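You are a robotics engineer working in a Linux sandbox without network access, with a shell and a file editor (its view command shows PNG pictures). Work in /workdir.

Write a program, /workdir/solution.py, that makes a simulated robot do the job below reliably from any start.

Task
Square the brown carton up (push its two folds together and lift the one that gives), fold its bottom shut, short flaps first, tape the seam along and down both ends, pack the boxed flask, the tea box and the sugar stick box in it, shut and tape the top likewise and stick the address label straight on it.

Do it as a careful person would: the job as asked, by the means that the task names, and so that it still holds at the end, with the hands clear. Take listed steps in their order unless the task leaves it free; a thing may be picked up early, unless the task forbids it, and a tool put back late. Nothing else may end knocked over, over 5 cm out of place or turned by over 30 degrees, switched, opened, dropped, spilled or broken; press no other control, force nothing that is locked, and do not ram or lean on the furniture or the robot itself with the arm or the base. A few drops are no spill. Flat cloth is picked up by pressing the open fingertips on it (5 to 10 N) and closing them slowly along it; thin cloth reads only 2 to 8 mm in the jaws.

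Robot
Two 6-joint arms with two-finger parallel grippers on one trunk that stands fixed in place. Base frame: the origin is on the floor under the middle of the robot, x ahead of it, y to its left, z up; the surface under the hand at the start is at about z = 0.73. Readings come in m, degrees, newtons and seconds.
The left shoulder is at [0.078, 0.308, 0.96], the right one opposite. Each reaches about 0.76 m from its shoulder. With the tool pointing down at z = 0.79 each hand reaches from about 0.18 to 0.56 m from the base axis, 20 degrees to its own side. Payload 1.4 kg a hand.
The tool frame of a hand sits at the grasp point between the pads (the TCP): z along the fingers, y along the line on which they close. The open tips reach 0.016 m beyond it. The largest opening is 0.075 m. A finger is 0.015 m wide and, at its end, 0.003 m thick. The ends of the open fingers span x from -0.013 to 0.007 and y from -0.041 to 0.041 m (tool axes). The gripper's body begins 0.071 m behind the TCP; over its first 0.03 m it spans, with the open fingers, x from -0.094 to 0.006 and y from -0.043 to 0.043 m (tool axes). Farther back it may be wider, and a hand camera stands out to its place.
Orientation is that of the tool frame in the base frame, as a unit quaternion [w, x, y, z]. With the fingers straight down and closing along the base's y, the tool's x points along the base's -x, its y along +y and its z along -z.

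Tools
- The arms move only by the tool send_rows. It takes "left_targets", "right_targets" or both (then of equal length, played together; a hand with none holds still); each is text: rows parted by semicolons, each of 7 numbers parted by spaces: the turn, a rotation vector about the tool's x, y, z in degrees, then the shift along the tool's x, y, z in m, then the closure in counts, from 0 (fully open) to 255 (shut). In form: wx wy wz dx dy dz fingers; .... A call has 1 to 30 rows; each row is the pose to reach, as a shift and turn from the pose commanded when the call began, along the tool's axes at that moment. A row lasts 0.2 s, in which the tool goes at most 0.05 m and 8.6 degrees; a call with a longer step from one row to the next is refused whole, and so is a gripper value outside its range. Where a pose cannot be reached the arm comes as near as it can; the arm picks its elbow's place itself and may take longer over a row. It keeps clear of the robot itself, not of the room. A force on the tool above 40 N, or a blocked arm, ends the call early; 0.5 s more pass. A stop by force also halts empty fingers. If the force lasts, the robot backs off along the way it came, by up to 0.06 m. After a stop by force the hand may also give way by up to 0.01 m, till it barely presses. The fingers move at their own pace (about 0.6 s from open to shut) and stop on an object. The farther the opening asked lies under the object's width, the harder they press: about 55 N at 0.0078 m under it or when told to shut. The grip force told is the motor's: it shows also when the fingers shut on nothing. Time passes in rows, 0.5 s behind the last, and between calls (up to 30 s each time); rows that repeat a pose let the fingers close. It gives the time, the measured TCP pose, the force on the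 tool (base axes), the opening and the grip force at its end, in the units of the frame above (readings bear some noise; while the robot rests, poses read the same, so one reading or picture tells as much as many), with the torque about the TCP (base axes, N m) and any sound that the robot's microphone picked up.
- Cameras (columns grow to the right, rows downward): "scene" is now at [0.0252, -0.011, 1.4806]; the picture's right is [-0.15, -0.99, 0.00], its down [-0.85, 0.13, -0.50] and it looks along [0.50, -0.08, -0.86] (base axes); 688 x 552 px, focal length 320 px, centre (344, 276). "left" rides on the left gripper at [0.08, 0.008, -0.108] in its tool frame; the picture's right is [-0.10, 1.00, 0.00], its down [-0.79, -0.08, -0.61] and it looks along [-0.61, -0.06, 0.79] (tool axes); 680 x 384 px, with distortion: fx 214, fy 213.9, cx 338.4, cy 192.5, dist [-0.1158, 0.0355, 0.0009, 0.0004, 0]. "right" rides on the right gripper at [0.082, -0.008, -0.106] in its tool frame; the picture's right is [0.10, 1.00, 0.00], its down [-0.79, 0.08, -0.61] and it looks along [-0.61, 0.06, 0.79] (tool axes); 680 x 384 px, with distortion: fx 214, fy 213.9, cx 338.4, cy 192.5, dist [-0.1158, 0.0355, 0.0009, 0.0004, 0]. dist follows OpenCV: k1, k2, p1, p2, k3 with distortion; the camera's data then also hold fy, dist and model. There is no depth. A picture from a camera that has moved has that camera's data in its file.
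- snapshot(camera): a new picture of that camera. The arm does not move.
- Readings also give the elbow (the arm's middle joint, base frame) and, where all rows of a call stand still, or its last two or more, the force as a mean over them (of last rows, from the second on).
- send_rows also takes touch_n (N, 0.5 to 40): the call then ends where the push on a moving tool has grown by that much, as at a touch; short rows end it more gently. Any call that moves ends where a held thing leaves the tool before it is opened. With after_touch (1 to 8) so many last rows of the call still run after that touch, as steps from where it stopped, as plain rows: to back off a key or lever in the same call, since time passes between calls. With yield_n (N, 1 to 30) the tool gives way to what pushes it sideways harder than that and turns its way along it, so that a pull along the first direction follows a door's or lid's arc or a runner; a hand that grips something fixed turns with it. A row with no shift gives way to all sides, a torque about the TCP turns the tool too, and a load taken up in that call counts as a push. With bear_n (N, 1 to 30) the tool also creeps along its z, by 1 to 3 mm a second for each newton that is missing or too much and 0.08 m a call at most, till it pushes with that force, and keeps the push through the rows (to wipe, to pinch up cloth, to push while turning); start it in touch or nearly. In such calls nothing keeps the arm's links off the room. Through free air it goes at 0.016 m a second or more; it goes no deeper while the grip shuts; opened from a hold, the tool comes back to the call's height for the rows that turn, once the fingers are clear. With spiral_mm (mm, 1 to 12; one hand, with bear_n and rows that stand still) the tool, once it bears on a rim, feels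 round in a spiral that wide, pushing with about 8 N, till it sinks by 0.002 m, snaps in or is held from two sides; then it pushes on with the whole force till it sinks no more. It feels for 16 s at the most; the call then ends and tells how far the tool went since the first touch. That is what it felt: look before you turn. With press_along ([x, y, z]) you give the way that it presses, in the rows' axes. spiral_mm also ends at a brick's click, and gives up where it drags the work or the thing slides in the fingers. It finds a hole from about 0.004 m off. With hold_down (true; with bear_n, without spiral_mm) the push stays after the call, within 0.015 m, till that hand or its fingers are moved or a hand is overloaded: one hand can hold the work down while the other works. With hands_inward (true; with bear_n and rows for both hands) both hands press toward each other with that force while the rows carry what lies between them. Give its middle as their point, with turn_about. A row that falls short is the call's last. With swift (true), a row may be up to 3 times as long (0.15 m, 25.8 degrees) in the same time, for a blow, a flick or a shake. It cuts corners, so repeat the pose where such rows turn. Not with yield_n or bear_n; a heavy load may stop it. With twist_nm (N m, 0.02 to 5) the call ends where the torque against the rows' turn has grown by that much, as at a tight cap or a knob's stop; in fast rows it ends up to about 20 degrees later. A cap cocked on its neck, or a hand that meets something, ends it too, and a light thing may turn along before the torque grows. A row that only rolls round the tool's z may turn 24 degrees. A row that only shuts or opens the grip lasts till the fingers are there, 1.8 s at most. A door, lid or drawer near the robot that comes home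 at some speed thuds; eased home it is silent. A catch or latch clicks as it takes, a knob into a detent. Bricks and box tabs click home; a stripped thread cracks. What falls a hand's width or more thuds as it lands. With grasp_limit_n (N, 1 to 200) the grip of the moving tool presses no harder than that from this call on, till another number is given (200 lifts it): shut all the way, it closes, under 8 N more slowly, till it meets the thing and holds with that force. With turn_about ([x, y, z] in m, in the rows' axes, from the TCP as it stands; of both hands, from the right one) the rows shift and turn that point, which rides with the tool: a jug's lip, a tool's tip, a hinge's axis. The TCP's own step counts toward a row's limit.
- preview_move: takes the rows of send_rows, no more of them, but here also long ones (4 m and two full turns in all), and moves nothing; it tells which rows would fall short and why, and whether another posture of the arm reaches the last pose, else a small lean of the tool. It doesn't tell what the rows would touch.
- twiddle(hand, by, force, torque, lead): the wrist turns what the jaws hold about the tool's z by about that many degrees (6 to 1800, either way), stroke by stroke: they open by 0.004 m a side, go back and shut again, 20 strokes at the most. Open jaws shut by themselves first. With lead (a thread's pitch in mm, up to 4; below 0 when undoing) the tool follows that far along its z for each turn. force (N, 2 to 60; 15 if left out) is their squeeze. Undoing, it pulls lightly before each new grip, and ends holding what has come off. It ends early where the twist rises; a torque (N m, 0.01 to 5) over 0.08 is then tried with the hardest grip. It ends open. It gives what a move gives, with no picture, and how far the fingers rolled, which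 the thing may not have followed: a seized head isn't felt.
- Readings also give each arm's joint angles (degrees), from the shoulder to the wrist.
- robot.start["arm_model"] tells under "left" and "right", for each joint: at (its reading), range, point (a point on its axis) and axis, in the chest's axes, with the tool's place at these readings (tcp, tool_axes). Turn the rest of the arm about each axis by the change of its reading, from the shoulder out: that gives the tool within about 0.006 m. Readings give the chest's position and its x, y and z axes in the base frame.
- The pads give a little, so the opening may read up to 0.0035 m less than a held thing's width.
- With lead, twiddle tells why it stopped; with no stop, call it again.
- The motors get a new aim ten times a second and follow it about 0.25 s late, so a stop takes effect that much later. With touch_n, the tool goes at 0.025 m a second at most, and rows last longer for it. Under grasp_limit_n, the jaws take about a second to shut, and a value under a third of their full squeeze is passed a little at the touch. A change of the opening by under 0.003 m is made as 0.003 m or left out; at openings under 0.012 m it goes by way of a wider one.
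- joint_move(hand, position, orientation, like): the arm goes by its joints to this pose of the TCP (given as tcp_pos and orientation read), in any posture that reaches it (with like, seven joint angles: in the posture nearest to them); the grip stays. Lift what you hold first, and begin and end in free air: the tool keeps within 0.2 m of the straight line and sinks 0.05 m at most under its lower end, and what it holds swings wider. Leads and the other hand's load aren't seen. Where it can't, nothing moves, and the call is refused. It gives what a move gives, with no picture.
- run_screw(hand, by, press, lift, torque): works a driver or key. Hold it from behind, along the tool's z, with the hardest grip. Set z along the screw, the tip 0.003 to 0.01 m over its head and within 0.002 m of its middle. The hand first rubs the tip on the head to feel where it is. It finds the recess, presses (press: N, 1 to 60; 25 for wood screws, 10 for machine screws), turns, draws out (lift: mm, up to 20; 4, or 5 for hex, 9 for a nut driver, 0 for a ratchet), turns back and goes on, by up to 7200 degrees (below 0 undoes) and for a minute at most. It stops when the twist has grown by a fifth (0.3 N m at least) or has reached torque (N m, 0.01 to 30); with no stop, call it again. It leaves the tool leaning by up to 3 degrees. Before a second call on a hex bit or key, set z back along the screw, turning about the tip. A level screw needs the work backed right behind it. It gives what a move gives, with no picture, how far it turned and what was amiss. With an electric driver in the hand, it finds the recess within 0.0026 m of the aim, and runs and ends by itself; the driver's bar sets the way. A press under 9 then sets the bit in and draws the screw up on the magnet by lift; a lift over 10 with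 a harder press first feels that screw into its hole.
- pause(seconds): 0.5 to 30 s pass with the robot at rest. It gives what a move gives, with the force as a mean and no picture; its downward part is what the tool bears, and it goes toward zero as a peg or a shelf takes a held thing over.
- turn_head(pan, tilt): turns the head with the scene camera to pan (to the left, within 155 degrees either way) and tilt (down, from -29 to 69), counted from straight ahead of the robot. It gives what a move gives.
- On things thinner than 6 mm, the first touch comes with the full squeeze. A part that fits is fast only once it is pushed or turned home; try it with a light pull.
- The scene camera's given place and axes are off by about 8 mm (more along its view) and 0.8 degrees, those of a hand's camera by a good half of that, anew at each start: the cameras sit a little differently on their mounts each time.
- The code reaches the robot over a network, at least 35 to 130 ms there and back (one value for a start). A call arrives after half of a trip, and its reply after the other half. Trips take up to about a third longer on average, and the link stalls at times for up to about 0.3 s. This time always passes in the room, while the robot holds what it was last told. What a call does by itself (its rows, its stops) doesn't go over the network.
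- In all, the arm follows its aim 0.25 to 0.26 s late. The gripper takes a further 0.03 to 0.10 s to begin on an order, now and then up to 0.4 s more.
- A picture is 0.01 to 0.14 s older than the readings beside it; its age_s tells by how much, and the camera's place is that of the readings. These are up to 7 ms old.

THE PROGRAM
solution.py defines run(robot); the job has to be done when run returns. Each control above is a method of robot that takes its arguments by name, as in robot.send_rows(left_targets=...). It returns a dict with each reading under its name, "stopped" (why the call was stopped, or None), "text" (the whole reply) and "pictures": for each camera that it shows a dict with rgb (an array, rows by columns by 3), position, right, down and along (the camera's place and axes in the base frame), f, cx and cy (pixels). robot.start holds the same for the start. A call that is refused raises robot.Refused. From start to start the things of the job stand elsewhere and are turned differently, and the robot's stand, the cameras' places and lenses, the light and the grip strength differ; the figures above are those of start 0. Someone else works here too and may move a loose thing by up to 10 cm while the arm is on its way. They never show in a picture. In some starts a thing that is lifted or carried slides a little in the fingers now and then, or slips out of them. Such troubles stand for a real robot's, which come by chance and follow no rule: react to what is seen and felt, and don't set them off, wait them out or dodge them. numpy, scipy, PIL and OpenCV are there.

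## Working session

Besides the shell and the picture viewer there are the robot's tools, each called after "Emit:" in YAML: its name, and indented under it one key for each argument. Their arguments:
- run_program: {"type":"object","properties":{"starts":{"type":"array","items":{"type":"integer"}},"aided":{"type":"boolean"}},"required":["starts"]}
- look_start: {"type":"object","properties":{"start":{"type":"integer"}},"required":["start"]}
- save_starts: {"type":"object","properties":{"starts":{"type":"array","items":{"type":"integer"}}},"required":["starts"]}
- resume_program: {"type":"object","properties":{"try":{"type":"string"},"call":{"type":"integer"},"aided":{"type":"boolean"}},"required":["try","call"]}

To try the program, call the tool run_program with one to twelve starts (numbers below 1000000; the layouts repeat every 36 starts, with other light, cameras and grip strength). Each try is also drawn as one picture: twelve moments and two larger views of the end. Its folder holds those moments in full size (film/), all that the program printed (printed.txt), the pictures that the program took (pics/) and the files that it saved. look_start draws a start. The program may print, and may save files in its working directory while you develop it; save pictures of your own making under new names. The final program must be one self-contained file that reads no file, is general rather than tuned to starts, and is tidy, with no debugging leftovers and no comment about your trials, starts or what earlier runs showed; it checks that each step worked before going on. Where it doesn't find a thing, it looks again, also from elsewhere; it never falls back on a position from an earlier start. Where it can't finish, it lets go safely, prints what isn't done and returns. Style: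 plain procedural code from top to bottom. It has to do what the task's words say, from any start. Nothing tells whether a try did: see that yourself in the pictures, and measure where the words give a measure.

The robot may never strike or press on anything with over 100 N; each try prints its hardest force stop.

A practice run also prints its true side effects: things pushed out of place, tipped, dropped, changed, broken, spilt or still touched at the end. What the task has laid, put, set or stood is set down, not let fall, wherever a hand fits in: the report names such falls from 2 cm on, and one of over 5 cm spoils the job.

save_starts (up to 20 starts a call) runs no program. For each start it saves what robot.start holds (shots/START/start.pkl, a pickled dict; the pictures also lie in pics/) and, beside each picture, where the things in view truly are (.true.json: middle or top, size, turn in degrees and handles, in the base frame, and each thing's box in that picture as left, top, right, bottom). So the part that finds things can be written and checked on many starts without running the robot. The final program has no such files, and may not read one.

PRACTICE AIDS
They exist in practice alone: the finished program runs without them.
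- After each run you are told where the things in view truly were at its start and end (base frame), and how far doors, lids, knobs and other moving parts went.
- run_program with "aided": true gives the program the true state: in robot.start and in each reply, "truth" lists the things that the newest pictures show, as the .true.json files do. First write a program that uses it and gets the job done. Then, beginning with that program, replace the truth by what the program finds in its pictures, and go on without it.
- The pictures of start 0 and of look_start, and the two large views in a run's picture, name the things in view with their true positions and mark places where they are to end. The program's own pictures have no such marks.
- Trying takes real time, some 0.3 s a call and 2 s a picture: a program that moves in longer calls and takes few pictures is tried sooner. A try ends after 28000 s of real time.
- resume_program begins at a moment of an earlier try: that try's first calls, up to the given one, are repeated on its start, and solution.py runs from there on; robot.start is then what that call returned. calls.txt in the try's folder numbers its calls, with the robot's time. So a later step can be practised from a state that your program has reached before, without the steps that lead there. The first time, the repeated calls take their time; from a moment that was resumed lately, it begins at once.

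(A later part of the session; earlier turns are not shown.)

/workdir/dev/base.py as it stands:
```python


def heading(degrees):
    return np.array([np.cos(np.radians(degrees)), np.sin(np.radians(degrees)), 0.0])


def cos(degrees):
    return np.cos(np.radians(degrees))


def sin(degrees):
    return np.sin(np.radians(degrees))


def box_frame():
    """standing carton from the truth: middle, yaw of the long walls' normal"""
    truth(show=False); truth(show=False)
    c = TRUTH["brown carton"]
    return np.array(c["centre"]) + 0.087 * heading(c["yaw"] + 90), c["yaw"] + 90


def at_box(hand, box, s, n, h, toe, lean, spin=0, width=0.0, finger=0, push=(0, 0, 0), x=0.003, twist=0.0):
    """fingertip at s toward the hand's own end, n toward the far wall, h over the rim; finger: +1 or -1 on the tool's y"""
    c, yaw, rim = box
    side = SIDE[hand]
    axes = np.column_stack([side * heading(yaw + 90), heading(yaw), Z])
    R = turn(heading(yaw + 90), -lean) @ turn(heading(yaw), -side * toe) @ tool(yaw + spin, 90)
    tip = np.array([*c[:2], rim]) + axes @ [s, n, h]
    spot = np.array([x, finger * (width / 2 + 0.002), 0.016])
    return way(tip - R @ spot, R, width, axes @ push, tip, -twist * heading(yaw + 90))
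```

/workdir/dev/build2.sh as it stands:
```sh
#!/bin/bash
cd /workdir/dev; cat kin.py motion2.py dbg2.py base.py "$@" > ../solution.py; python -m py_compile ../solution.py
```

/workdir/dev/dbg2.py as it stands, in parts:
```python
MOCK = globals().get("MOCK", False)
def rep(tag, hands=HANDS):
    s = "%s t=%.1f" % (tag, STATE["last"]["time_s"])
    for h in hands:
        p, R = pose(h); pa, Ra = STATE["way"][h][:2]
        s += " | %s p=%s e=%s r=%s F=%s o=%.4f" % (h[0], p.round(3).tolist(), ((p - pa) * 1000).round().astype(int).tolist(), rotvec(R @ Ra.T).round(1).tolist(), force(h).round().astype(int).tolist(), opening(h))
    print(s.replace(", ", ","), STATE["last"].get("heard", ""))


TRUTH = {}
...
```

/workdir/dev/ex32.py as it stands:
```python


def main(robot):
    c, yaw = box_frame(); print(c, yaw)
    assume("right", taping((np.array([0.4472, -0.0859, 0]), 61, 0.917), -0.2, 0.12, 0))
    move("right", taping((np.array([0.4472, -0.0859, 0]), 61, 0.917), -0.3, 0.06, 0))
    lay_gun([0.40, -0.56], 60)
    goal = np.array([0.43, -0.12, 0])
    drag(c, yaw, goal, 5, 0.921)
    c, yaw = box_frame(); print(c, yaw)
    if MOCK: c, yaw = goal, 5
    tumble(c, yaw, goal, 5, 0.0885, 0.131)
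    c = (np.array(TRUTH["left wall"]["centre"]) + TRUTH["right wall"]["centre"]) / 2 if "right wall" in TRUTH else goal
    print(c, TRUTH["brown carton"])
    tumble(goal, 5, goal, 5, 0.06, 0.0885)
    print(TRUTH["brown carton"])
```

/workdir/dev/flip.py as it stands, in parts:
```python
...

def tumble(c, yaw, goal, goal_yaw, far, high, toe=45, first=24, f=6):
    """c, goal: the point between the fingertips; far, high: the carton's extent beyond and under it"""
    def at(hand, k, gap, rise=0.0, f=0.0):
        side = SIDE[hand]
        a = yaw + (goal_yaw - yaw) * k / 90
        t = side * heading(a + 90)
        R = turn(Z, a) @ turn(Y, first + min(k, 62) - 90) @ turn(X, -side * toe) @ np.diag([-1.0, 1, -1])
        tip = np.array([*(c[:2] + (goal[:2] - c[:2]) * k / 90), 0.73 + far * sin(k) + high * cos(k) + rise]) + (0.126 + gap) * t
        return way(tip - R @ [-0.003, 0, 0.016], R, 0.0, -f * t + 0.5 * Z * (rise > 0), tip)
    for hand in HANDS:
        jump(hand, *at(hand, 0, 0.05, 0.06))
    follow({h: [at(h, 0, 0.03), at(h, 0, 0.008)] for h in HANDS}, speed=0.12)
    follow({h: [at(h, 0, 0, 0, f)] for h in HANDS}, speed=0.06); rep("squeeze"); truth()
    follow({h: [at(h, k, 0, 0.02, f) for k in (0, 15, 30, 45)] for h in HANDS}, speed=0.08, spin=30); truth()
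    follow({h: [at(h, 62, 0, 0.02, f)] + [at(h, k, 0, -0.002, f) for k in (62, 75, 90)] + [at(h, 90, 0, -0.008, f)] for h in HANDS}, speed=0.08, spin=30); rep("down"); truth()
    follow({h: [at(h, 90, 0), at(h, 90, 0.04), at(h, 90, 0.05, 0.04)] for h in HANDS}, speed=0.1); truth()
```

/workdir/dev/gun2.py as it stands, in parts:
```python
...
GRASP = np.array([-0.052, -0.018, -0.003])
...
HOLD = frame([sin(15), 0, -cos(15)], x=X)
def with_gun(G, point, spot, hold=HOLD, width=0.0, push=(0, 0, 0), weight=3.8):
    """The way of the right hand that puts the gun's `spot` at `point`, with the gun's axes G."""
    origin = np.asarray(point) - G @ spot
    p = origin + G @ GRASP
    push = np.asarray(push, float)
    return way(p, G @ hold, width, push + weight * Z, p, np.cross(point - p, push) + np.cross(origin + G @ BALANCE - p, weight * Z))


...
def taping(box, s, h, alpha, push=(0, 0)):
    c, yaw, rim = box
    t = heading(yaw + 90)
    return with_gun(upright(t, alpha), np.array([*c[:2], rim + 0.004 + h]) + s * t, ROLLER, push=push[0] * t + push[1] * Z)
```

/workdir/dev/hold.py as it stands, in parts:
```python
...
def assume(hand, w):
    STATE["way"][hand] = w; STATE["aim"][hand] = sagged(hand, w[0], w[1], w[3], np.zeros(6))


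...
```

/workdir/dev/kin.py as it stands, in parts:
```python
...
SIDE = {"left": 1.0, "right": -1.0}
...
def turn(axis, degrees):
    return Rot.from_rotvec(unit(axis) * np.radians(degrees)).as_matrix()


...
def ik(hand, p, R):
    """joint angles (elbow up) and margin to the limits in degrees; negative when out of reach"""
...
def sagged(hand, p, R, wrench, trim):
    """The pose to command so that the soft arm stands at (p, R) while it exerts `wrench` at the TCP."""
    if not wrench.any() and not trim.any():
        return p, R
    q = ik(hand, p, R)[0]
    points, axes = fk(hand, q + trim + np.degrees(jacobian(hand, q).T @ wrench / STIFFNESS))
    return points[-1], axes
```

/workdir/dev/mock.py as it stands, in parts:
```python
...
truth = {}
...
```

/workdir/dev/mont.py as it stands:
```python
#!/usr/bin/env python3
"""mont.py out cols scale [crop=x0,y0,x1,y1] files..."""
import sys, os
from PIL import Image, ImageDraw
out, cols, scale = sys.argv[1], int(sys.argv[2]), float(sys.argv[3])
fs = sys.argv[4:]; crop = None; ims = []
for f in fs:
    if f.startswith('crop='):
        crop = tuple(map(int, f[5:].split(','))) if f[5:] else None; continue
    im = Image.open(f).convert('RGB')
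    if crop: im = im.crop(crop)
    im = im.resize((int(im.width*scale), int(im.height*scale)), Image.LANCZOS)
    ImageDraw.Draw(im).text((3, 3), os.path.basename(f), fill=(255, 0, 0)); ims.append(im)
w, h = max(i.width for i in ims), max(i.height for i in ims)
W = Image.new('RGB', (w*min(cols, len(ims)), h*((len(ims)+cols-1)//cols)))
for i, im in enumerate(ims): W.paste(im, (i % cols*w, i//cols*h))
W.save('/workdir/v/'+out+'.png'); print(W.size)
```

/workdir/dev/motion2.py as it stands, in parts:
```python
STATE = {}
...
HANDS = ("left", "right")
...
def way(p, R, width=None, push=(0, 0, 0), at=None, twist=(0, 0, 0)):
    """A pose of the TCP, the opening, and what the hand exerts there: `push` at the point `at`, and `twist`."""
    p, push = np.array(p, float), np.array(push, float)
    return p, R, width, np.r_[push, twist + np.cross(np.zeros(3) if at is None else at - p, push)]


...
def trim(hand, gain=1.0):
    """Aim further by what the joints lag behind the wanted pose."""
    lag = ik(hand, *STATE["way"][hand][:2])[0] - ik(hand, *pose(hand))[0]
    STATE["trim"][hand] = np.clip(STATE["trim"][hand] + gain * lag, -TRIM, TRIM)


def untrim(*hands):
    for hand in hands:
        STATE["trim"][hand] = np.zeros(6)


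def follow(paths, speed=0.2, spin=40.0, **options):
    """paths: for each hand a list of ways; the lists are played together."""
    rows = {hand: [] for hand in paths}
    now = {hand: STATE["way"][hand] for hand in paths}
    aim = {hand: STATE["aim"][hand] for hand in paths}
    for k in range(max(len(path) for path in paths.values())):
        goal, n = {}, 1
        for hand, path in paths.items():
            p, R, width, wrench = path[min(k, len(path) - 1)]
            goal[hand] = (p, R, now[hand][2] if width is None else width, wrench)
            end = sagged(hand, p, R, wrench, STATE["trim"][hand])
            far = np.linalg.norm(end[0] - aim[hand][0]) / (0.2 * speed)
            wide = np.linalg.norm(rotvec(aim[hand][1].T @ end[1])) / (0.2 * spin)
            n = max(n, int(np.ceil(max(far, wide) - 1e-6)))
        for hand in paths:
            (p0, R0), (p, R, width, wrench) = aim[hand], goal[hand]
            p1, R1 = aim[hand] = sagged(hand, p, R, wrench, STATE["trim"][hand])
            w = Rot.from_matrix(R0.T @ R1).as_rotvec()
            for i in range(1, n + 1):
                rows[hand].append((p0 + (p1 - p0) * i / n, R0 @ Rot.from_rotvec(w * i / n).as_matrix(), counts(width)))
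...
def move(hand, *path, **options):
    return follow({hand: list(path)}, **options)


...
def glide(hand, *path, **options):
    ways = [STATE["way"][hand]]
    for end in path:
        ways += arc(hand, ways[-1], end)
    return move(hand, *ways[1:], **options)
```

```bash
cd /workdir/dev; python - <<'E'
s=open('motion2.py').read()
s=s.replace('''            end = sagged(hand, p, R, wrench, STATE["trim"][hand])
''','''            if ik(hand, p, R)[1] < 0:
                print("REACH way", hand, k, p, ik(hand, p, R))
            end = sagged(hand, p, R, wrench, STATE["trim"][hand])
''')
open('motion2.py','w').write(s)
s=open('ex32.py').read()
s=s.replace('''    move("right", taping((np.array([0.4472, -0.0859, 0]), 61, 0.917), -0.3, 0.06, 0))
''','''    move("right", taping((np.array([0.47, -0.17, 0]), 55, 0.917), -0.2, 0.02, 20))
''')
open('ex32.py','w').write(s)
E
./build2.sh hold.py gun2.py flip.py ex32.py; python mock.py ../runs/066_start22
```

```text
REACH? [ 0.603  -0.2962  1.1032] [ 0.5852 -0.3008  0.9078] [-12.  26.  69.  26.  38. -33.]
REACH? [ 0.5951 -0.3289  1.0746] [ 0.5386 -0.3071  0.8879] [-15.  27.  69.  30.  41. -23.]
REACH? [ 0.5837 -0.3596  1.0484] [ 0.4985 -0.3056  0.8801] [-19.  29.  69.  35.  45. -14.]
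REACH? [ 0.5695 -0.3883  1.0245] [ 0.4683 -0.2994  0.8819] [-22.  31.  69.  39.  48.  -5.]
REACH? [ 0.5532 -0.4149  1.0028] [ 0.4499 -0.2918  0.8903] [-25.  32.  69.  43.  52.   5.]
REACH? [ 0.5355 -0.4399  0.983 ] [ 0.4438 -0.2864  0.9021] [-29.  34.  69.  47.  55.  14.]
REACH? [ 0.5164 -0.4632  0.9646] [ 0.4486 -0.2862  0.9138] [-32.  36.  69.  51.  58.  24.]
REACH? [ 0.4961 -0.4852  0.9474] [ 0.4619 -0.2936  0.9225] [-35.  37.  69.  55.  62.  33.]
REACH? [ 0.4745 -0.506   0.9311] [ 0.4802 -0.3099  0.9257] [-38.  39.  69.  59.  65.  43.]
REACH? [ 0.4515 -0.5255  0.9155] [ 0.4995 -0.3353  0.9216] [-42.  41.  69.  64.  69.  52.]
REACH? [ 0.4267 -0.5436  0.9004] [ 0.5156 -0.3688  0.9093] [-45.  43.  69.  68.  72.  62.]
REACH? [ 0.4   -0.56   0.886] [ 0.5249 -0.4087  0.889 ] [-48.  44.  69.  72.  76.  71.]
```

```bash
cd /workdir/dev; sed -i '/for w in arc("right", STATE/,+1d' flip.py; ./build2.sh hold.py gun2.py flip.py ex32.py; python mock.py ../runs/066_start22
```

```text
dry run ok
```

Emit:
resume_program:
  try: "066_start22"
  call: 219
  aided: true

```text
start 22: the program crashed; ended at 321 s after 17 calls; force stops 0; side effects: none; picture: runs/069_start22/film.png
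truly, at the start (base frame, m): brown carton middle [0.445, -0.163, 0.732], turned -85.0 degrees; boxed flask middle [0.38, 0.192, 0.757], turned -95.0 degrees; brown carton inside top [0.401, -0.167, 0.818], turned -85.0 degrees; tea box middle [0.498, 0.166, 0.751], turned -114.0 degrees; sugar stick box middle [0.627, 0.003, 0.747], turned 144.0 degrees; address label middle [0.614, 0.207, 0.805], turned -104.0 degrees; brown carton left bottom flap middle [0.353, -0.136, 0.739], turned to 0.0 degrees (shut 90.0, open 0.0); brown carton front bottom flap middle [0.352, -0.171, 0.732], turned to 0.0 degrees (shut 90.0, open 0.0); brown carton left wall middle [0.442, -0.128, 0.739], turned to 2.0 degrees (shut 90.0, open 0.0); brown carton back bottom flap middle [0.366, -0.34, 0.742], turned to 0.0 degrees (shut 90.0, open 0.0); brown carton left top flap middle [0.532, -0.12, 0.739], turned to 0.0 degrees (shut 90.0, open 0.0); brown carton back wall middle [0.459, -0.332, 0.742], turned to 178.0 degrees (shut 90.0, open 0.0); brown carton front top flap middle [0.539, -0.155, 0.732], turned to 0.0 degrees (shut 90.0, open 0.0); brown carton back top flap middle [0.553, -0.324, 0.742], turned to 0.0 degrees (shut 90.0, open 0.0)
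truly, at the end (base frame, m): brown carton middle [0.366, -0.168, 0.866], turned -52.0 degrees; boxed flask middle [0.392, 0.387, 0.757], turned 174.0 degrees; brown carton inside top [0.435, -0.115, 0.911], turned -52.0 degrees; tea box middle [0.491, 0.168, 0.751], turned -120.0 degrees; sugar stick box middle [0.491, 0.302, 0.747], turned 177.0 degrees; address label middle [0.608, 0.232, 0.805], turned -118.0 degrees; brown carton front bottom flap middle [0.4, -0.142, 0.917], turned to 90.2 degrees (shut 90.0, open 0.0); brown carton left wall middle [0.362, -0.021, 0.866], turned to 88.0 degrees (shut 90.0, open 0.0); brown carton right bottom flap middle [0.486, -0.179, 0.913], turned to 89.9 degrees (shut 90.0, open 0.0); brown carton left bottom flap middle [0.387, -0.056, 0.913], turned to 89.9 degrees (shut 90.0, open 0.0); brown carton back bottom flap middle [0.473, -0.093, 0.917], turned to 89.6 degrees (shut 90.0, open 0.0); brown carton right wall middle [0.511, -0.214, 0.866], turned to 88.0 degrees (shut 90.0, open 0.0); brown carton left top flap middle [0.362, -0.021, 0.777], turned to 0.0 degrees (shut 90.0, open 0.0); brown carton back wall middle [0.507, -0.067, 0.866], turned to 92.0 degrees (shut 90.0, open 0.0); brown carton front top flap middle [0.366, -0.168, 0.773], turned to 0.9 degrees (shut 90.0, open 0.0); brown carton back top flap middle [0.507, -0.067, 0.773], turned to -0.1 degrees (shut 90.0, open 0.0)
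truly, parts that move: brown carton left bottom flap turns from 90 (shut) to 0 (open) degrees: 0 at the start, 0 to 89.9 on the way, 89.9 at the end; brown carton front bottom flap turns from 90 (shut) to 0 (open) degrees: 0 at the start, 0 to 90.2 on the way, 90.2 at the end; brown carton left wall turns from 90 (shut) to 0 (open) degrees: 2 at the start, 2 to 88 on the way, 88 at the end; brown carton back bottom flap turns from 90 (shut) to 0 (open) degrees: 0 at the start, 0 to 89.6 on the way, 89.6 at the end; brown carton left top flap turns from 90 (shut) to 0 (open) degrees: 0 at the start, 0 to 0 on the way, 0 at the end; brown carton back wall turns from 90 (shut) to 0 (open) degrees: 178 at the start, 92 to 178 on the way, 92 at the end; brown carton front top flap turns from 90 (shut) to 0 (open) degrees: 0 at the start, 0 to 0.9 on the way, 0.9 at the end; brown carton back top flap turns from 90 (shut) to 0 (open) degrees: 0 at the start, -0.1 to 0.2 on the way, -0.1 at the end
[ 0.4631 -0.0938  0.866 ] 64.0
laid t=306.7 | r p=[0.4,-0.563,0.76] e=[-1,-3,8] r=[-0.3,-0.8,-0.9] F=[-3,3,5] o=0.0218 
pressed t=313.8 | l p=[0.377,-0.045,0.936] e=[-2,1,4] r=[-0.0,-0.0,-0.3] F=[-3,3,5] o=0.0000 | r p=[0.498,-0.125,0.937] e=[-3,1,5] r=[-0.2,0.6,0.3] F=[4,3,7] o=0.0000 
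dragged t=316.7 | l p=[0.402,-0.036,0.936] e=[-8,-8,4] r=[-1.6,0.9,-0.9] F=[-4,1,2] o=0.0000 | r p=[0.431,-0.18,0.936] e=[12,5,5] r=[1.2,-2.7,0.1] F=[5,1,5] o=0.0000 
[ 0.4424 -0.1269  0.866 ] 36.0
Traceback (most recent call last):
  File "solution.py", line 279, in run
    main(robot)
    ~~~~^^^^^^^
  File "solution.py", line 481, in main
    tumble(c, yaw, goal, 5, 0.0885, 0.131)
    ~~~~~~^^^^^^^^^^^^^^^^^^^^^^^^^^^^^^^^
  File "solution.py", line 464, in tumble
    jump(hand, *at(hand, 0, 0.05, 0.06))
    ~~~~^^^^^^^^^^^^^^^^^^^^^^^^^^^^^^^^
  File "solution.py", line 159, in jump
    STATE["last"] = STATE["robot"].joint_move(hand=hand, position=[float(v) for v in p], orientation=matrix_quat(R))
                    ~~~~~~~~~~~~~~~~~~~~~~~~~^^^^^^^^^^^^^^^^^^^^^^^^^^^^^^^^^^^^^^^^^^^^^^^^^^^^^^^^^^^^^^^^^^^^^^^
Refused: it found no way there; nothing moved
```

```bash
cd /workdir/dev; python - <<'E'
s=open('flip.py').read()
s=s[:s.index('def tumble')]+'''def tumble(c, yaw, goal, goal_yaw, half, far, high, toe=45, first=12, last=70, f=5):
    """c, goal: the point between the fingertips; far, high: the carton's extent beyond and under it"""
    def at(hand, k, gap, rise=0.0, f=0.0):
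        side = SIDE[hand]
        a = yaw + (goal_yaw - yaw) * min(k / last, 1)
        t = side * heading(a + 90)
        R = turn(Z, a) @ turn(Y, first + min(k, last) - 90) @ turn(X, -side * toe) @ np.diag([-1.0, 1, -1])
        tip = np.array([*(c[:2] + (goal[:2] - c[:2]) * min(k / last, 1)), 0.73 + far * sin(k) + high * cos(k) + rise]) + (half + 0.002 + gap) * t
        return way(tip - R @ [-0.003, 0, 0.016], R, 0.0, -f * t + 0.5 * Z * (rise > 0), tip)
    for hand in HANDS:
        glide(hand, at(hand, 0, 0.05, 0.06), grasp_limit_n=200)
    follow({h: [at(h, 0, 0.03), at(h, 0, 0.012)] for h in HANDS}, speed=0.12)
    for hand in HANDS:
        trim(hand)
    follow({h: [at(h, 0, 0, 0, f)] for h in HANDS}, speed=0.06); rep("squeeze"); truth()
    follow({h: [at(h, k, 0, 0.02, f) for k in (0, 15, 30, 45)] for h in HANDS}, speed=0.08, spin=30); rep("45"); truth()
    follow({h: [at(h, 58, 0, 0.02, f), at(h, last, 0, 0.02, f)] + [at(h, k, 0, -0.002, f) for k in (last, 80, 90)] + [at(h, 90, 0, -0.008, f)] for h in HANDS}, speed=0.08, spin=30); rep("down"); truth()
    untrim(*HANDS)
    follow({h: [at(h, 90, 0), at(h, 90, 0.04), at(h, 90, 0.05, 0.04)] for h in HANDS}, speed=0.1); truth()
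'''
open('flip.py','w').write(s)
open('ex33.py','w').write('''

def main(robot):
    c, yaw = box_frame(); print(c, yaw)
    if MOCK: c, yaw = np.array([0.4631, -0.0938, 0.866]), 64
    assume("left", at_box("left", (np.array([0.4472, -0.0859, 0]), 61, 0.917), 0.1, 0.16, 0.06, 45, 0, -90, 0))
    G = turn(Z, 60); assume("right", with_gun(G, np.array([0.40, -0.56, 0.846]), GRASP, HOLD, 0.05, weight=0))
    goal = np.array([0.46, -0.10, 0])
    tumble(c, yaw - 90, goal, -25, 0.0885, 0.1235, 0.135)
    print(TRUTH["brown carton"])
    tumble(goal, -25, goal, -30, 0.0885, 0.052, 0.1235)
    print(TRUTH["brown carton"])
''')
E
./build2.sh hold.py gun2.py flip.py ex33.py; python mock.py ../runs/066_start22; tail -22 ../runs/069_start22/calls.txt
```

```text
REACH way right 0 [ 0.3948 -0.2071  0.8644] (array([  10.1196,   27.5822,  171.7153, -100.7273,   80.591 ,    7.1363]), np.float64(-12.727316464762396))
REACH way right 1 [ 0.4027 -0.191   0.8644] (array([ 14.2432,  27.202 , 169.2089, -97.9199,  84.669 ,   7.7529]), np.float64(-9.919896819477174))
REACH right (np.float64(-12.727316464762367), 2) 4 [ 0.3948 -0.2071  0.8644] [  10.1196   27.5822  171.7153 -100.7273   80.591     7.1363]
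REACH way right 0 [ 0.408  -0.1802  0.8644] (array([ 16.7412,  27.1   , 167.4098, -96.0452,  87.1397,   8.1221]), np.float64(-8.045168511829104))
REACH right (np.float64(-19.557787589629925), 5) 6 [ 0.4035 -0.172   0.9243] [  21.7149   22.8691  170.6078 -107.5578   93.6012    2.9526]
REACH right (np.float64(-15.232850489906411), 0) 11 [ 0.4033 -0.1721  0.9351] [  21.7148   17.92    170.7897 -103.2329   93.598     2.9613]
REACH way left 1 [ 0.4989 -0.0058  0.923 ] (array([22.3214, 73.214 , 13.7608, 87.7009, 44.6891, -3.7732]), np.float64(-35.22881072517248))
REACH way left 2 [ 0.4989 -0.0058  0.901 ] (array([22.3214, 75.4268, 13.7608, 85.4882, 44.6891, -3.7732]), np.float64(-29.282036400065437))
REACH way left 3 [ 0.4989 -0.0058  0.8839] (array([22.3214, 77.1843, 13.7608, 83.7307, 44.6891, -3.7732]), np.float64(-25.219383996122446))
REACH way left 4 [ 0.4989 -0.0058  0.8623] (array([22.3214, 79.4282, 13.7608, 81.4867, 44.6891, -3.7732]), np.float64(-20.84749073073544))
REACH way left 5 [ 0.4989 -0.0058  0.8563] (array([22.3214, 80.0587, 13.7608, 80.8563, 44.6891, -3.7732]), np.float64(-19.779139512681287))
REACH way left 0 [ 0.4989 -0.0058  0.8643] (array([22.3214, 79.2186, 13.7608, 81.6963, 44.6891, -3.7732]), np.float64(-21.21802095818093))
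REACH way left 1 [0.5158 0.0304 0.8643] (array([18.2161, 79.3574, 13.7608, 85.7205, 44.4566, -9.6145]), np.float64(-29.791698587835924))
REACH way left 2 [0.52   0.0395 0.9043] (array([ 17.199 ,  75.3608,  13.7608,  90.7538,  44.4452, -11.0668]), np.float64(-41.100512577717076))
REACH left (np.float64(-29.791698587835924), 4) 8 [0.5158 0.0304 0.8643] [18.2161 79.3574 13.7608 85.7205 44.4566 -9.6145]
REACH way right 0 [ 0.3937 -0.2145  0.8529] (array([   7.1672,   34.1694,  171.4642, -106.9442,   76.6833,    6.5315]), np.float64(-18.944192708584524))
REACH way right 1 [ 0.4013 -0.1982  0.8529] (array([  11.5432,   33.2677,  169.2266, -103.9344,   81.0099,    7.2002]), np.float64(-15.934372669682574))
REACH right (np.float64(-18.944192708584524), 2) 4 [ 0.3937 -0.2145  0.8529] [   7.1672   34.1694  171.4642 -106.9442   76.6833    6.5315]
REACH way right 0 [ 0.4064 -0.1873  0.8529] (array([  14.2119,   32.8031,  167.5929, -101.8894,   83.6491,    7.5997]), np.float64(-13.889418177035736))
REACH right (np.float64(-25.299378266920797), 5) 6 [ 0.4033 -0.1787  0.9133] [  19.2074   28.562   170.8495 -113.2994   90.0985    2.4303]
REACH way right 0 [ 0.4064 -0.1873  0.8729] (array([ 14.2119,  22.8233, 168.3303, -92.647 ,  83.6491,   7.5997]), np.float64(-4.6469661694275715))
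REACH right (
214 278.8 s snapshot
215 281.8 s send_rows
216 285.8 s send_rows
217 289.9 s send_rows
218 293.9 s send_rows
219 294.0 s snapshot
220 294.1 s snapshot
221 294.2 s snapshot
222 295.5 s send_rows
223 299.5 s send_rows
224 303.5 s send_rows
225 304.9 s send_rows
226 306.7 s send_rows
227 308.9 s send_rows
228 310.4 s joint_move
229 312.0 s joint_move
230 313.8 s send_rows
231 316.7 s send_rows
232 318.4 s send_rows
233 318.5 s snapshot
234 318.6 s snapshot
235 320.6 s joint_move
```

```bash
cd /workdir/dev; cat > t.py <<'E'
exec(open('coll.py').read())
def best(hand, c, a, half, far, high, last):
    side = SIDE[hand]; out=[]
    for toe in (30,40,50,60,70):
        for first in range(-30,60,6):
            m=99; low=9
            for k,rise,gap in [(0,0,0.03),(0,0.02,0),(20,0.02,0),(40,0.02,0),(55,0.02,0),(last,0.02,0),(90,0,0),(90,0,0.03)]:
                R = turn(Z, a) @ turn(Y, first + min(k, last) - 90) @ turn(X, -side * toe) @ np.diag([-1.0, 1, -1])
                tip = np.array([*c, 0.73 + far * sin(k) + high * cos(k) + rise]) + (half + 0.002 + gap) * side * heading(a + 90)
                p = tip - R @ [-0.003,0,0.016]
                m=min(m, ik(hand,p,R)[1])
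            out.append((round(m),toe,first))
    return sorted(out)[::-1][:3]
for name,a,half,dims in (("B",-26,0.0885,((0.1235,0.135),(0.052,0.1235))),("B",-10,0.0885,((0.1235,0.135),(0.052,0.1235))),("A",5,0.1235,((0.0885,0.135),(0.052,0.0885)))):
    for c in ((0.44,-0.1),(0.48,-0.1),(0.46,-0.03)):
        for far,high in dims:
            print(name,a,c,far,[best(h,c,a,half,far,high,90) for h in HANDS])
E
python t.py
```

```text
B -26 (0.44, -0.1) 0.1235 [[(-12, 50, -12), (-15, 40, -12), (-17, 30, -6)], [(17, 60, 54), (16, 60, 48), (16, 50, 48)]]
B -26 (0.44, -0.1) 0.052 [[(-8, 40, -6), (-10, 30, -6), (-13, 50, -12)], [(19, 50, 54), (17, 60, 54), (16, 60, 48)]]
B -26 (0.48, -0.1) 0.1235 [[(-17, 40, -18), (-20, 30, -18), (-23, 50, -24)], [(20, 60, 42), (20, 50, 42), (19, 60, 48)]]
B -26 (0.48, -0.1) 0.052 [[(-16, 50, -18), (-16, 30, -12), (-18, 40, -18)], [(20, 60, 42), (20, 50, 48), (20, 50, 42)]]
B -26 (0.46, -0.03) 0.1235 [[(-15, 30, -6), (-18, 50, -12), (-19, 40, -12)], [(21, 50, 54), (21, 50, 48), (21, 40, 42)]]
B -26 (0.46, -0.03) 0.052 [[(-12, 30, -6), (-14, 40, -6), (-19, 50, -12)], [(23, 40, 48), (22, 30, 42), (21, 50, 54)]]
B -10 (0.44, -0.1) 0.1235 [[(19, 60, 12), (18, 70, 12), (17, 70, 18)], [(20, 60, 18), (16, 60, 24), (15, 50, 18)]]
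B -10 (0.44, -0.1) 0.052 [[(18, 70, 12), (17, 70, 18), (17, 60, 12)], [(23, 60, 24), (18, 50, 24), (17, 60, 30)]]
B -10 (0.48, -0.1) 0.1235 [[(13, 70, 0), (8, 70, 6), (8, 60, 0)], [(17, 60, 18), (15, 50, 18), (14, 70, 18)]]
B -10 (0.48, -0.1) 0.052 [[(12, 70, 0), (7, 60, 0), (6, 70, 6)], [(21, 60, 18), (17, 60, 24), (17, 50, 18)]]
B -10 (0.46, -0.03) 0.1235 [[(11, 60, 6), (9, 50, 6), (8, 70, 0)], [(24, 60, 30), (22, 60, 24), (21, 50, 24)]]
B -10 (0.46, -0.03) 0.052 [[(12, 70, 6), (11, 60, 6), (6, 70, 0)], [(24, 60, 30), (24, 50, 30), (23, 60, 36)]]
A 5 (0.44, -0.1) 0.0885 [[(29, 50, 30), (25, 40, 24), (24, 60, 30)], [(7, 30, 12), (6, 50, 6), (4, 40, 6)]]
A 5 (0.44, -0.1) 0.052 [[(27, 50, 36), (23, 40, 30), (22, 60, 36)], [(8, 40, 12), (2, 50, 12), (2, 50, 6)]]
A 5 (0.48, -0.1) 0.0885 [[(28, 50, 24), (25, 60, 24), (24, 60, 30)], [(4, 30, 6), (0, 50, 0), (-1, 40, 6)]]
A 5 (0.48, -0.1) 0.052 [[(24, 60, 30), (23, 50, 30), (22, 60, 36)], [(0, 40, 6), (-7, 50, 6), (-7, 30, 6)]]
A 5 (0.46, -0.03) 0.0885 [[(25, 60, 24), (23, 50, 24), (22, 60, 30)], [(9, 60, 6), (7, 50, 6), (6, 40, 12)]]
A 5 (0.46, -0.03) 0.052 [[(24, 60, 30), (18, 50, 30), (17, 60, 36)], [(9, 50, 12), (6, 60, 6), (4, 40, 12)]]
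```

```bash
cd /workdir/dev; cat > t.py <<'E'
exec(open('coll.py').read())
def best(hand, c, a0, a1, half, far, high, sign=1):
    side = SIDE[hand]; out=[]
    for toe in (65,75,85):
      for spin in range(-180,180,30):
        for first in range(-180,180,20):
            m=99
            for k,z,gap,a in [(0,0.865,0.03,a0),(180,0.782,0.03,a1),(180,0.782,0,a1),(0,0.89,0,a0),(0,0.9,0,a1),(45,0.93,0,a1),(90,0.93,0,a1),(135,0.9,0,a1)]:
                R = turn(Z, a) @ turn(Y, first + sign*k - 90) @ turn(X, -side * toe) @ np.diag([-1.0, 1, -1]) @ turn(Z,spin)
                tip = np.array([*c, z]) + (half + 0.002 + gap) * side * heading(a + 90)
                p = tip - R @ [-0.003,0,0.016]
                m=min(m, ik(hand,p,R)[1])
                if m<-15: break
            out.append((round(m),toe,first,spin))
    return sorted(out)[::-1][:3]
for a0,a1 in ((-30,-10),(-20,-10),(-10,-10)):
    for c in ((0.44,-0.1),):
      for sign in (1,-1):
        print(a0,a1,c,sign,[best(h,c,a0,a1,0.0885,0.1235,0.135,sign) for h in HANDS])
E
time python t.py
```

```text
-30 -10 (0.44, -0.1) 1 [[(-16, 65, 60, -60), (-19, 65, 60, -30), (-20, 75, 60, -150)], [(-15, 85, 140, 150), (-15, 75, 20, 60), (-15, 65, 120, -180)]]
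-30 -10 (0.44, -0.1) -1 [[(-16, 65, 60, -60), (-19, 65, 60, -30), (-20, 75, 60, -150)], [(-15, 85, 140, 150), (-15, 75, 20, 60), (-15, 65, 120, -180)]]
-20 -10 (0.44, -0.1) 1 [[(-15, 65, -20, -60), (-16, 85, 60, 150), (-16, 85, 60, -150)], [(-15, 85, 40, 120), (-15, 85, 20, -90), (-15, 85, 0, 90)]]
-20 -10 (0.44, -0.1) -1 [[(-15, 65, -20, -60), (-16, 85, 60, 150), (-16, 85, 60, -150)], [(-15, 85, 40, 120), (-15, 85, 20, -90), (-15, 85, 0, 60)]]
-10 -10 (0.44, -0.1) 1 [[(-14, 85, -20, 0), (-15, 85, -40, -30), (-16, 85, 160, 120)], [(-15, 85, 140, 0), (-15, 75, 160, 90), (-15, 65, 140, -30)]]
-10 -10 (0.44, -0.1) -1 [[(-13, 85, 160, 0), (-16, 85, 160, 120), (-16, 85, -20, 120)], [(-15, 85, 140, 0), (-15, 75, 160, 90), (-15, 65, 140, -30)]]
real	0m1.462s
user	0m1.576s
sys	0m0.040s
```

```bash
cd /workdir/dev; python - <<'E'
s=open('flip.py').read()
s=s.replace("toe=45, first=12, last=70, f=5","toe=60, last=90, f=5").replace("turn(Y, first + min(k, last) - 90)","turn(Y, (12 if side > 0 else 28) + min(k, last) - 90)")
s=s.replace("min(k / last, 1)","min(k / 45, 1)")
s=s.replace("[at(h, 58, 0, 0.02, f), at(h, last, 0, 0.02, f)] + [at(h, k, 0, -0.002, f) for k in (last, 80, 90)] + [at(h, 90, 0, -0.008, f)]","[at(h, k, 0, 0.02, f) for k in (60, 75, 90)] + [at(h, 90, 0, -0.008, f)]")
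open('flip.py','w').write(s)
s=open('ex33.py').read()
s=s.replace("0.46, -0.10","0.45, -0.10").replace("goal, -25, 0.0885, 0.1235","goal, -12, 0.0885, 0.1235").replace("goal, -25, goal, -30","goal, -12, goal, -12")
open('ex33.py','w').write(s)
E
./build2.sh hold.py gun2.py flip.py ex33.py; python mock.py ../runs/066_start22
```

```text
REACH way left 1 [0.4788 0.0415 0.8619] (array([14.3834, 84.731 , 13.7608, 89.4068, 29.5879,  4.7255]), np.float64(-1.4067925506918755))
REACH way left 2 [0.4808 0.0512 0.9019] (array([13.2905, 80.4313, 13.7608, 95.602 , 29.756 ,  2.5439]), np.float64(-7.6020026895970005))
REACH left (np.float64(-7.7308496691761235), 7) 8 [0.4735 0.0523 0.9035] [13.2905 80.2102 13.8255 95.7308 29.3067  2.6434]
REACH way left 2 [0.4808 0.0512 0.8304] (array([13.2905, 88.2747, 13.7608, 87.7586, 29.756 ,  2.5439]), np.float64(-0.41256085948804255))
```

```bash
cd /workdir/dev; sed -i 's/\[at(h, 90, 0), at(h, 90, 0.04), at(h, 90, 0.05, 0.04)\]/[at(h, 90, 0), at(h, 90, 0.02), at(h, 50, 0.05)]/' flip.py; ./build2.sh hold.py gun2.py flip.py ex33.py; python mock.py ../runs/066_start22
```

```text
dry run ok
```

Emit:
resume_program:
  try: "069_start22"
  call: 227
  aided: true

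```text
start 22: the program ran to its end; ended at 346 s after 24 calls; force stops 0; side effects: none; picture: runs/070_start22/film.png
truly, at the start (base frame, m): brown carton middle [0.445, -0.163, 0.732], turned -85.0 degrees; boxed flask middle [0.38, 0.192, 0.757], turned -95.0 degrees; brown carton inside top [0.401, -0.167, 0.818], turned -85.0 degrees; tea box middle [0.498, 0.166, 0.751], turned -114.0 degrees; sugar stick box middle [0.627, 0.003, 0.747], turned 144.0 degrees; address label middle [0.614, 0.207, 0.805], turned -104.0 degrees; brown carton left bottom flap middle [0.353, -0.136, 0.739], turned to 0.0 degrees (shut 90.0, open 0.0); brown carton front bottom flap middle [0.352, -0.171, 0.732], turned to 0.0 degrees (shut 90.0, open 0.0); brown carton left wall middle [0.442, -0.128, 0.739], turned to 2.0 degrees (shut 90.0, open 0.0); brown carton back bottom flap middle [0.366, -0.34, 0.742], turned to 0.0 degrees (shut 90.0, open 0.0); brown carton left top flap middle [0.532, -0.12, 0.739], turned to 0.0 degrees (shut 90.0, open 0.0); brown carton back wall middle [0.459, -0.332, 0.742], turned to 178.0 degrees (shut 90.0, open 0.0); brown carton front top flap middle [0.539, -0.155, 0.732], turned to 0.0 degrees (shut 90.0, open 0.0); brown carton back top flap middle [0.553, -0.324, 0.742], turned to 0.0 degrees (shut 90.0, open 0.0)
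truly, at the end (base frame, m): brown carton middle [0.428, -0.185, 0.866], turned -12.0 degrees; boxed flask middle [0.392, 0.387, 0.757], turned 174.0 degrees; brown carton inside top [0.446, -0.1, 0.911], turned -12.0 degrees; tea box middle [0.491, 0.167, 0.751], turned -119.0 degrees; sugar stick box middle [0.491, 0.302, 0.747], turned 177.0 degrees; address label middle [0.608, 0.232, 0.805], turned -118.0 degrees; brown carton back wall middle [0.47, -0.017, 0.866], turned to 92.1 degrees (shut 90.0, open 0.0); brown carton front top flap middle [0.429, -0.184, 0.773], turned to 2.2 degrees (shut 90.0, open 0.0); brown carton back top flap middle [0.469, -0.018, 0.773], turned to 2.0 degrees (shut 90.0, open 0.0); brown carton front bottom flap middle [0.437, -0.143, 0.917], turned to 90.1 degrees (shut 90.0, open 0.0); brown carton back bottom flap middle [0.461, -0.059, 0.917], turned to 89.6 degrees (shut 90.0, open 0.0); brown carton left bottom flap middle [0.372, -0.086, 0.913], turned to 89.8 degrees (shut 90.0, open 0.0); brown carton left wall middle [0.33, -0.076, 0.866], turned to 87.9 degrees (shut 90.0, open 0.0); brown carton left top flap middle [0.33, -0.076, 0.777], turned to 0.0 degrees (shut 90.0, open 0.0); label feeder middle [0.631, 0.22, 0.767], turned -118.0 degrees; red tape gun middle [0.41, -0.504, 0.759], turned 60.0 degrees
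truly, parts that move: brown carton left bottom flap turns from 90 (shut) to 0 (open) degrees: 0 at the start, 0 to 89.9 on the way, 89.8 at the end; brown carton front bottom flap turns from 90 (shut) to 0 (open) degrees: 0 at the start, 0 to 90.2 on the way, 90.1 at the end; brown carton left wall turns from 90 (shut) to 0 (open) degrees: 2 at the start, 2 to 88 on the way, 87.9 at the end; brown carton back bottom flap turns from 90 (shut) to 0 (open) degrees: 0 at the start, 0 to 89.6 on the way, 89.6 at the end; brown carton left top flap turns from 90 (shut) to 0 (open) degrees: 0 at the start, 0 to 0 on the way, 0 at the end; brown carton back wall turns from 90 (shut) to 0 (open) degrees: 178 at the start, 92 to 178 on the way, 92.1 at the end; brown carton front top flap turns from 90 (shut) to 0 (open) degrees: 0 at the start, 0 to 2.2 on the way, 2.2 at the end; brown carton back top flap turns from 90 (shut) to 0 (open) degrees: 0 at the start, 0 to 5.7 on the way, 2 at the end
[ 0.4631 -0.0938  0.866 ] 64.0
squeeze t=320.4 | l p=[0.498,0.003,0.865] e=[-3,0,1] r=[-0.2,0.6,-1.1] F=[2,6,2] o=0.0000 | r p=[0.41,-0.184,0.867] e=[0,0,1] r=[0.4,-0.2,0.3] F=[-2,-5,-2] o=0.0000 
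   T: kb=89 fb=90 lb=89 lw=88 ([0.425, -0.174, 0.866], -26.0, 90)
45 t=323.3 | l p=[0.452,-0.01,0.942] e=[-13,-14,4] r=[-1.7,0.9,-3.4] F=[-1,0,-1] o=0.0000 | r p=[0.417,-0.19,0.954] e=[-7,11,14] r=[3.9,-0.6,1.2] F=[-2,1,0] o=0.0000 
   T: kb=89 fb=90 lb=89 lw=88 ([0.392, -0.19, 0.866], -23.0, 90)
down t=326.2 | l p=[0.462,-0.017,0.93] e=[-9,-19,76] r=[-11.2,2.4,-0.7] F=[-4,3,12] o=0.0000 | r p=[0.436,-0.188,0.938] e=[7,14,84] r=[10.9,2.3,-4.7] F=[-9,0,18] o=0.0000 
   T: kb=89 kt=3 fb=90 lb=89 lw=88 ([0.395, -0.186, 0.866], -23.0, 90)
   T: kb=89 kt=1 fb=90 lb=89 lw=88 ([0.385, -0.215, 0.863], -22.0, 79)
{'name': 'brown carton', 'centre': [0.385, -0.215, 0.863], 'size': [0.24, 0.101, 0.004], 'yaw': -22.0, 'tilt': 79, 'foot_top_z': [0.813, 0.913]}
squeeze t=337.8 | l p=[0.462,0.005,0.853] e=[-1,1,1] r=[-0.1,0.1,0.5] F=[2,7,0] o=0.0000 | r p=[0.418,-0.2,0.854] e=[-2,0,-1] r=[0.2,0.8,0.4] F=[1,-7,-4] o=0.0000 
   T: kb=89 kt=1 fb=90 lb=89 lw=88 ([0.4, -0.172, 0.866], -24.0, 90)
45 t=340.7 | l p=[0.464,0.002,0.882] e=[-1,-1,3] r=[0.9,-0.6,0.5] F=[-4,5,0] o=0.0000 | r p=[0.42,-0.199,0.89] e=[-3,2,9] r=[0.1,-0.4,-0.1] F=[-2,-5,1] o=0.0000 
   T: kb=89 kt=1 fb=90 lb=89 lw=88 ([0.426, -0.184, 0.866], -13.0, 90)
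down t=343.6 | l p=[0.464,-0.003,0.782] e=[-6,-5,-1] r=[0.5,0.6,-0.8] F=[-2,4,0] o=0.0000 | r p=[0.431,-0.201,0.798] e=[2,2,16] r=[0.6,0.2,-0.1] F=[-2,-3,1] o=0.0000 
   T: kb=89 kt=5 fb=90 lb=89 lw=88 ([0.43, -0.183, 0.87], -12.0, 91)
   T: kb=89 kt=2 fb=90 lb=89 lw=87 ([0.428, -0.185, 0.866], -12.0, 90)
{'name': 'brown carton', 'centre': [0.428, -0.185, 0.866], 'size': [0.24, 0.101, 0.004], 'yaw': -12.0, 'tilt': 90, 'foot_top_z': [0.816, 0.917]}
```

```bash
cd /workdir; ls runs/070_start22/pics/*.png; python dev/mont.py a 4 1.3 crop=230,130,520,400 $(ls runs/070_start22/pics/*.png | tail -8)
```

```text
runs/070_start22/pics/281_scene.png
runs/070_start22/pics/282_scene.png
runs/070_start22/pics/287_scene.png
runs/070_start22/pics/289_scene.png
runs/070_start22/pics/291_scene.png
runs/070_start22/pics/293_scene.png
runs/070_start22/pics/298_scene.png
runs/070_start22/pics/300_scene.png
runs/070_start22/pics/302_scene.png
runs/070_start22/pics/304_scene.png
(1508, 702)
```

View /workdir/v/a.png

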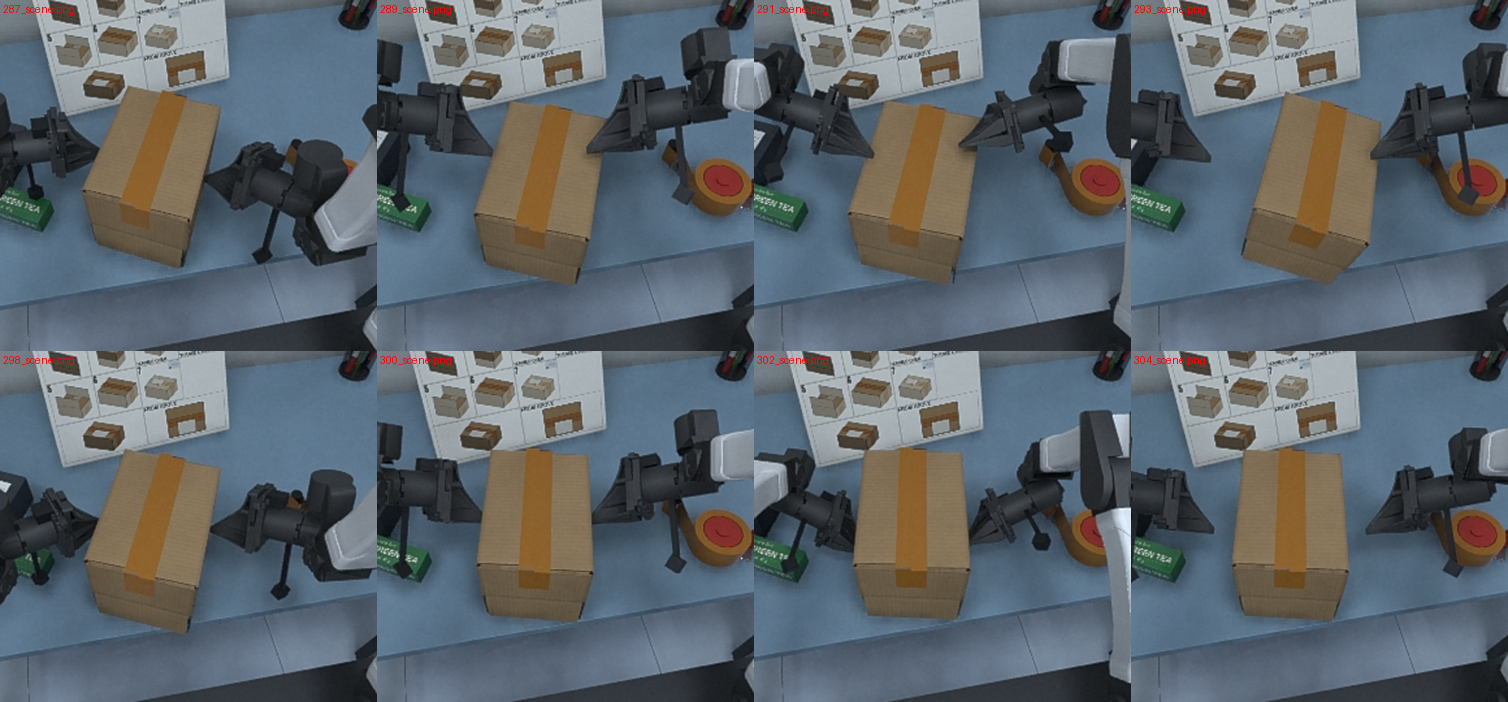

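```bash
cd /workdir/dev
cat > t.py <<'E'
exec(open('coll.py').read())
def best(hand, c, a, half, far, high, last):
    side = SIDE[hand]; out=[]
    for toe in (55,62,70):
      for spin in (90,-90):
        for first in range(-30,60,6):
            m=99; low=9
            for k,rise,gap in [(0,0,0.03),(0,0.02,0),(20,0.02,0),(40,0.02,0),(55,0.02,0),(last,0.02,0),(90,0,0),(90,0,0.02)]:
                R = turn(Z, a) @ turn(Y, first + min(k, last) - 90) @ turn(X, -side * toe) @ np.diag([-1.0, 1, -1]) @ turn(Z, spin)
                tip = np.array([*c, 0.73 + far * sin(k) + high * cos(k) + rise]) + (half + 0.002 + gap) * side * heading(a + 90)
                p = tip - R @ [-0.003,0,0.016]
                m=min(m, ik(hand,p,R)[1])
            out.append((round(m),toe,first,spin, round(R[:,0]@(side*heading(a+90)),1).item()))
    return sorted(out)[::-1][:4]
for name,a,half,dims in (("B",-12,0.0885,((0.1235,0.135),(0.052,0.1235))),):
    for c in ((0.44,-0.1),(0.48,-0.1),(0.46,-0.13)):
        for far,high in dims:
            print(name,a,c,far,[best(h,c,a,half,far,high,90) for h in HANDS])
E
python t.py
```

```text
B -12 (0.44, -0.1) 0.1235 [[(18, 55, 18, -90, -0.6), (17, 70, 18, 90, 0.3), (17, 62, 18, -90, -0.5), (17, 62, 12, -90, -0.5)], [(22, 62, 30, 90, -0.5), (20, 62, 24, 90, -0.5), (20, 55, 30, 90, -0.6), (18, 55, 24, 90, -0.6)]]
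B -12 (0.44, -0.1) 0.052 [[(18, 55, 18, -90, -0.6), (17, 70, 18, 90, 0.3), (17, 62, 24, -90, -0.5), (17, 62, 18, -90, -0.5)], [(23, 55, 36, 90, -0.6), (23, 55, 30, 90, -0.6), (22, 62, 36, 90, -0.5), (22, 62, 30, 90, -0.5)]]
B -12 (0.48, -0.1) 0.1235 [[(20, 62, 6, -90, -0.5), (18, 70, 12, -90, -0.3), (18, 70, 6, -90, -0.3), (18, 70, 0, -90, -0.3)], [(23, 62, 24, 90, -0.5), (23, 55, 24, 90, -0.6), (18, 62, 30, 90, -0.5), (17, 70, 24, -90, 0.3)]]
B -12 (0.48, -0.1) 0.052 [[(19, 62, 6, -90, -0.5), (18, 70, 12, -90, -0.3), (18, 70, 6, -90, -0.3), (17, 70, 0, -90, -0.3)], [(23, 62, 30, 90, -0.5), (23, 62, 24, 90, -0.5), (23, 55, 30, 90, -0.6), (22, 62, 30, -90, 0.5)]]
B -12 (0.46, -0.13) 0.1235 [[(17, 70, 18, 90, 0.3), (14, 70, 12, 90, 0.3), (13, 55, 18, -90, -0.6), (13, 55, 12, -90, -0.6)], [(18, 62, 24, 90, -0.5), (18, 55, 24, 90, -0.6), (17, 62, 18, 90, -0.5), (15, 55, 18, 90, -0.6)]]
B -12 (0.46, -0.13) 0.052 [[(17, 70, 18, 90, 0.3), (13, 70, 12, 90, 0.3), (13, 55, 18, -90, -0.6), (13, 55, 12, -90, -0.6)], [(23, 55, 24, 90, -0.6), (20, 55, 30, 90, -0.6), (18, 62, 30, 90, -0.5), (18, 62, 24, 90, -0.5)]]
```

```bash
cd /workdir/dev; python - <<'E'
s=open('flip.py').read()
s=s.replace("toe=60, last=90, f=5","toe=62, last=90, f=6").replace("turn(X, -side * toe) @ np.diag([-1.0, 1, -1])","turn(X, -side * toe) @ np.diag([-1.0, 1, -1]) @ turn(Z, -90 * side)")
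s=s.replace("(12 if side > 0 else 28)","(14 if side > 0 else 28)")
s=s.replace("way(tip - R @ [-0.003, 0, 0.016], R, 0.0, -f * t + 0.5","way(tip - R @ [0.007, 0, 0.016], R, 0.05, -f * t + 0.5")
open('flip.py','w').write(s)
s=open('ex33.py').read()
s=s.replace("0.0885, 0.052, 0.1235","0.0885, 0.07, 0.1235").replace("    tumble(goal, -12","    tumble(goal - 0.018 * heading(-12), -12")
open('ex33.py','w').write(s)
E
./build2.sh hold.py gun2.py flip.py ex33.py; python mock.py ../runs/066_start22
```

```text
REACH way right 1 [ 0.4095 -0.2011  0.8656] (array([ -8.4579,  41.0224, 156.3438, -88.9353,  44.1969, 101.7112]), np.float64(-0.9352896241854296))
REACH right (np.float64(-0.9352896241854296), 3) 4 [ 0.4095 -0.2011  0.8656] [ -8.4579  41.0224 156.3438 -88.9353  44.1969 101.7112]
REACH way right 0 [ 0.4147 -0.1903  0.8656] (array([ -5.8503,  41.2945, 155.4766, -89.1354,  46.6765, 102.8441]), np.float64(-1.1354240582211332))
REACH right (np.float64(-11.626381277594021), 4) 5 [ 0.3862 -0.1882  0.9169] [ -8.6818  37.1539 159.0423 -99.6264  35.3173 108.8441]
REACH right (np.float64(-9.019890098086478), 0) 11 [ 0.3855 -0.188   0.9271] [ -8.6819  33.5877 159.6856 -97.0199  35.2471 108.9082]
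```

```bash
cd /workdir/dev; sed -i 's/R = turn(Z, a) @ turn(Y, (14/R = turn(Z, (a + 2 * goal_yaw) \/ 3) @ turn(Y, (14/' flip.py; sed -i 's/else 28)/else 32)/' flip.py; ./build2.sh hold.py gun2.py flip.py ex33.py; python mock.py ../runs/066_start22
```

```text
dry run ok
```

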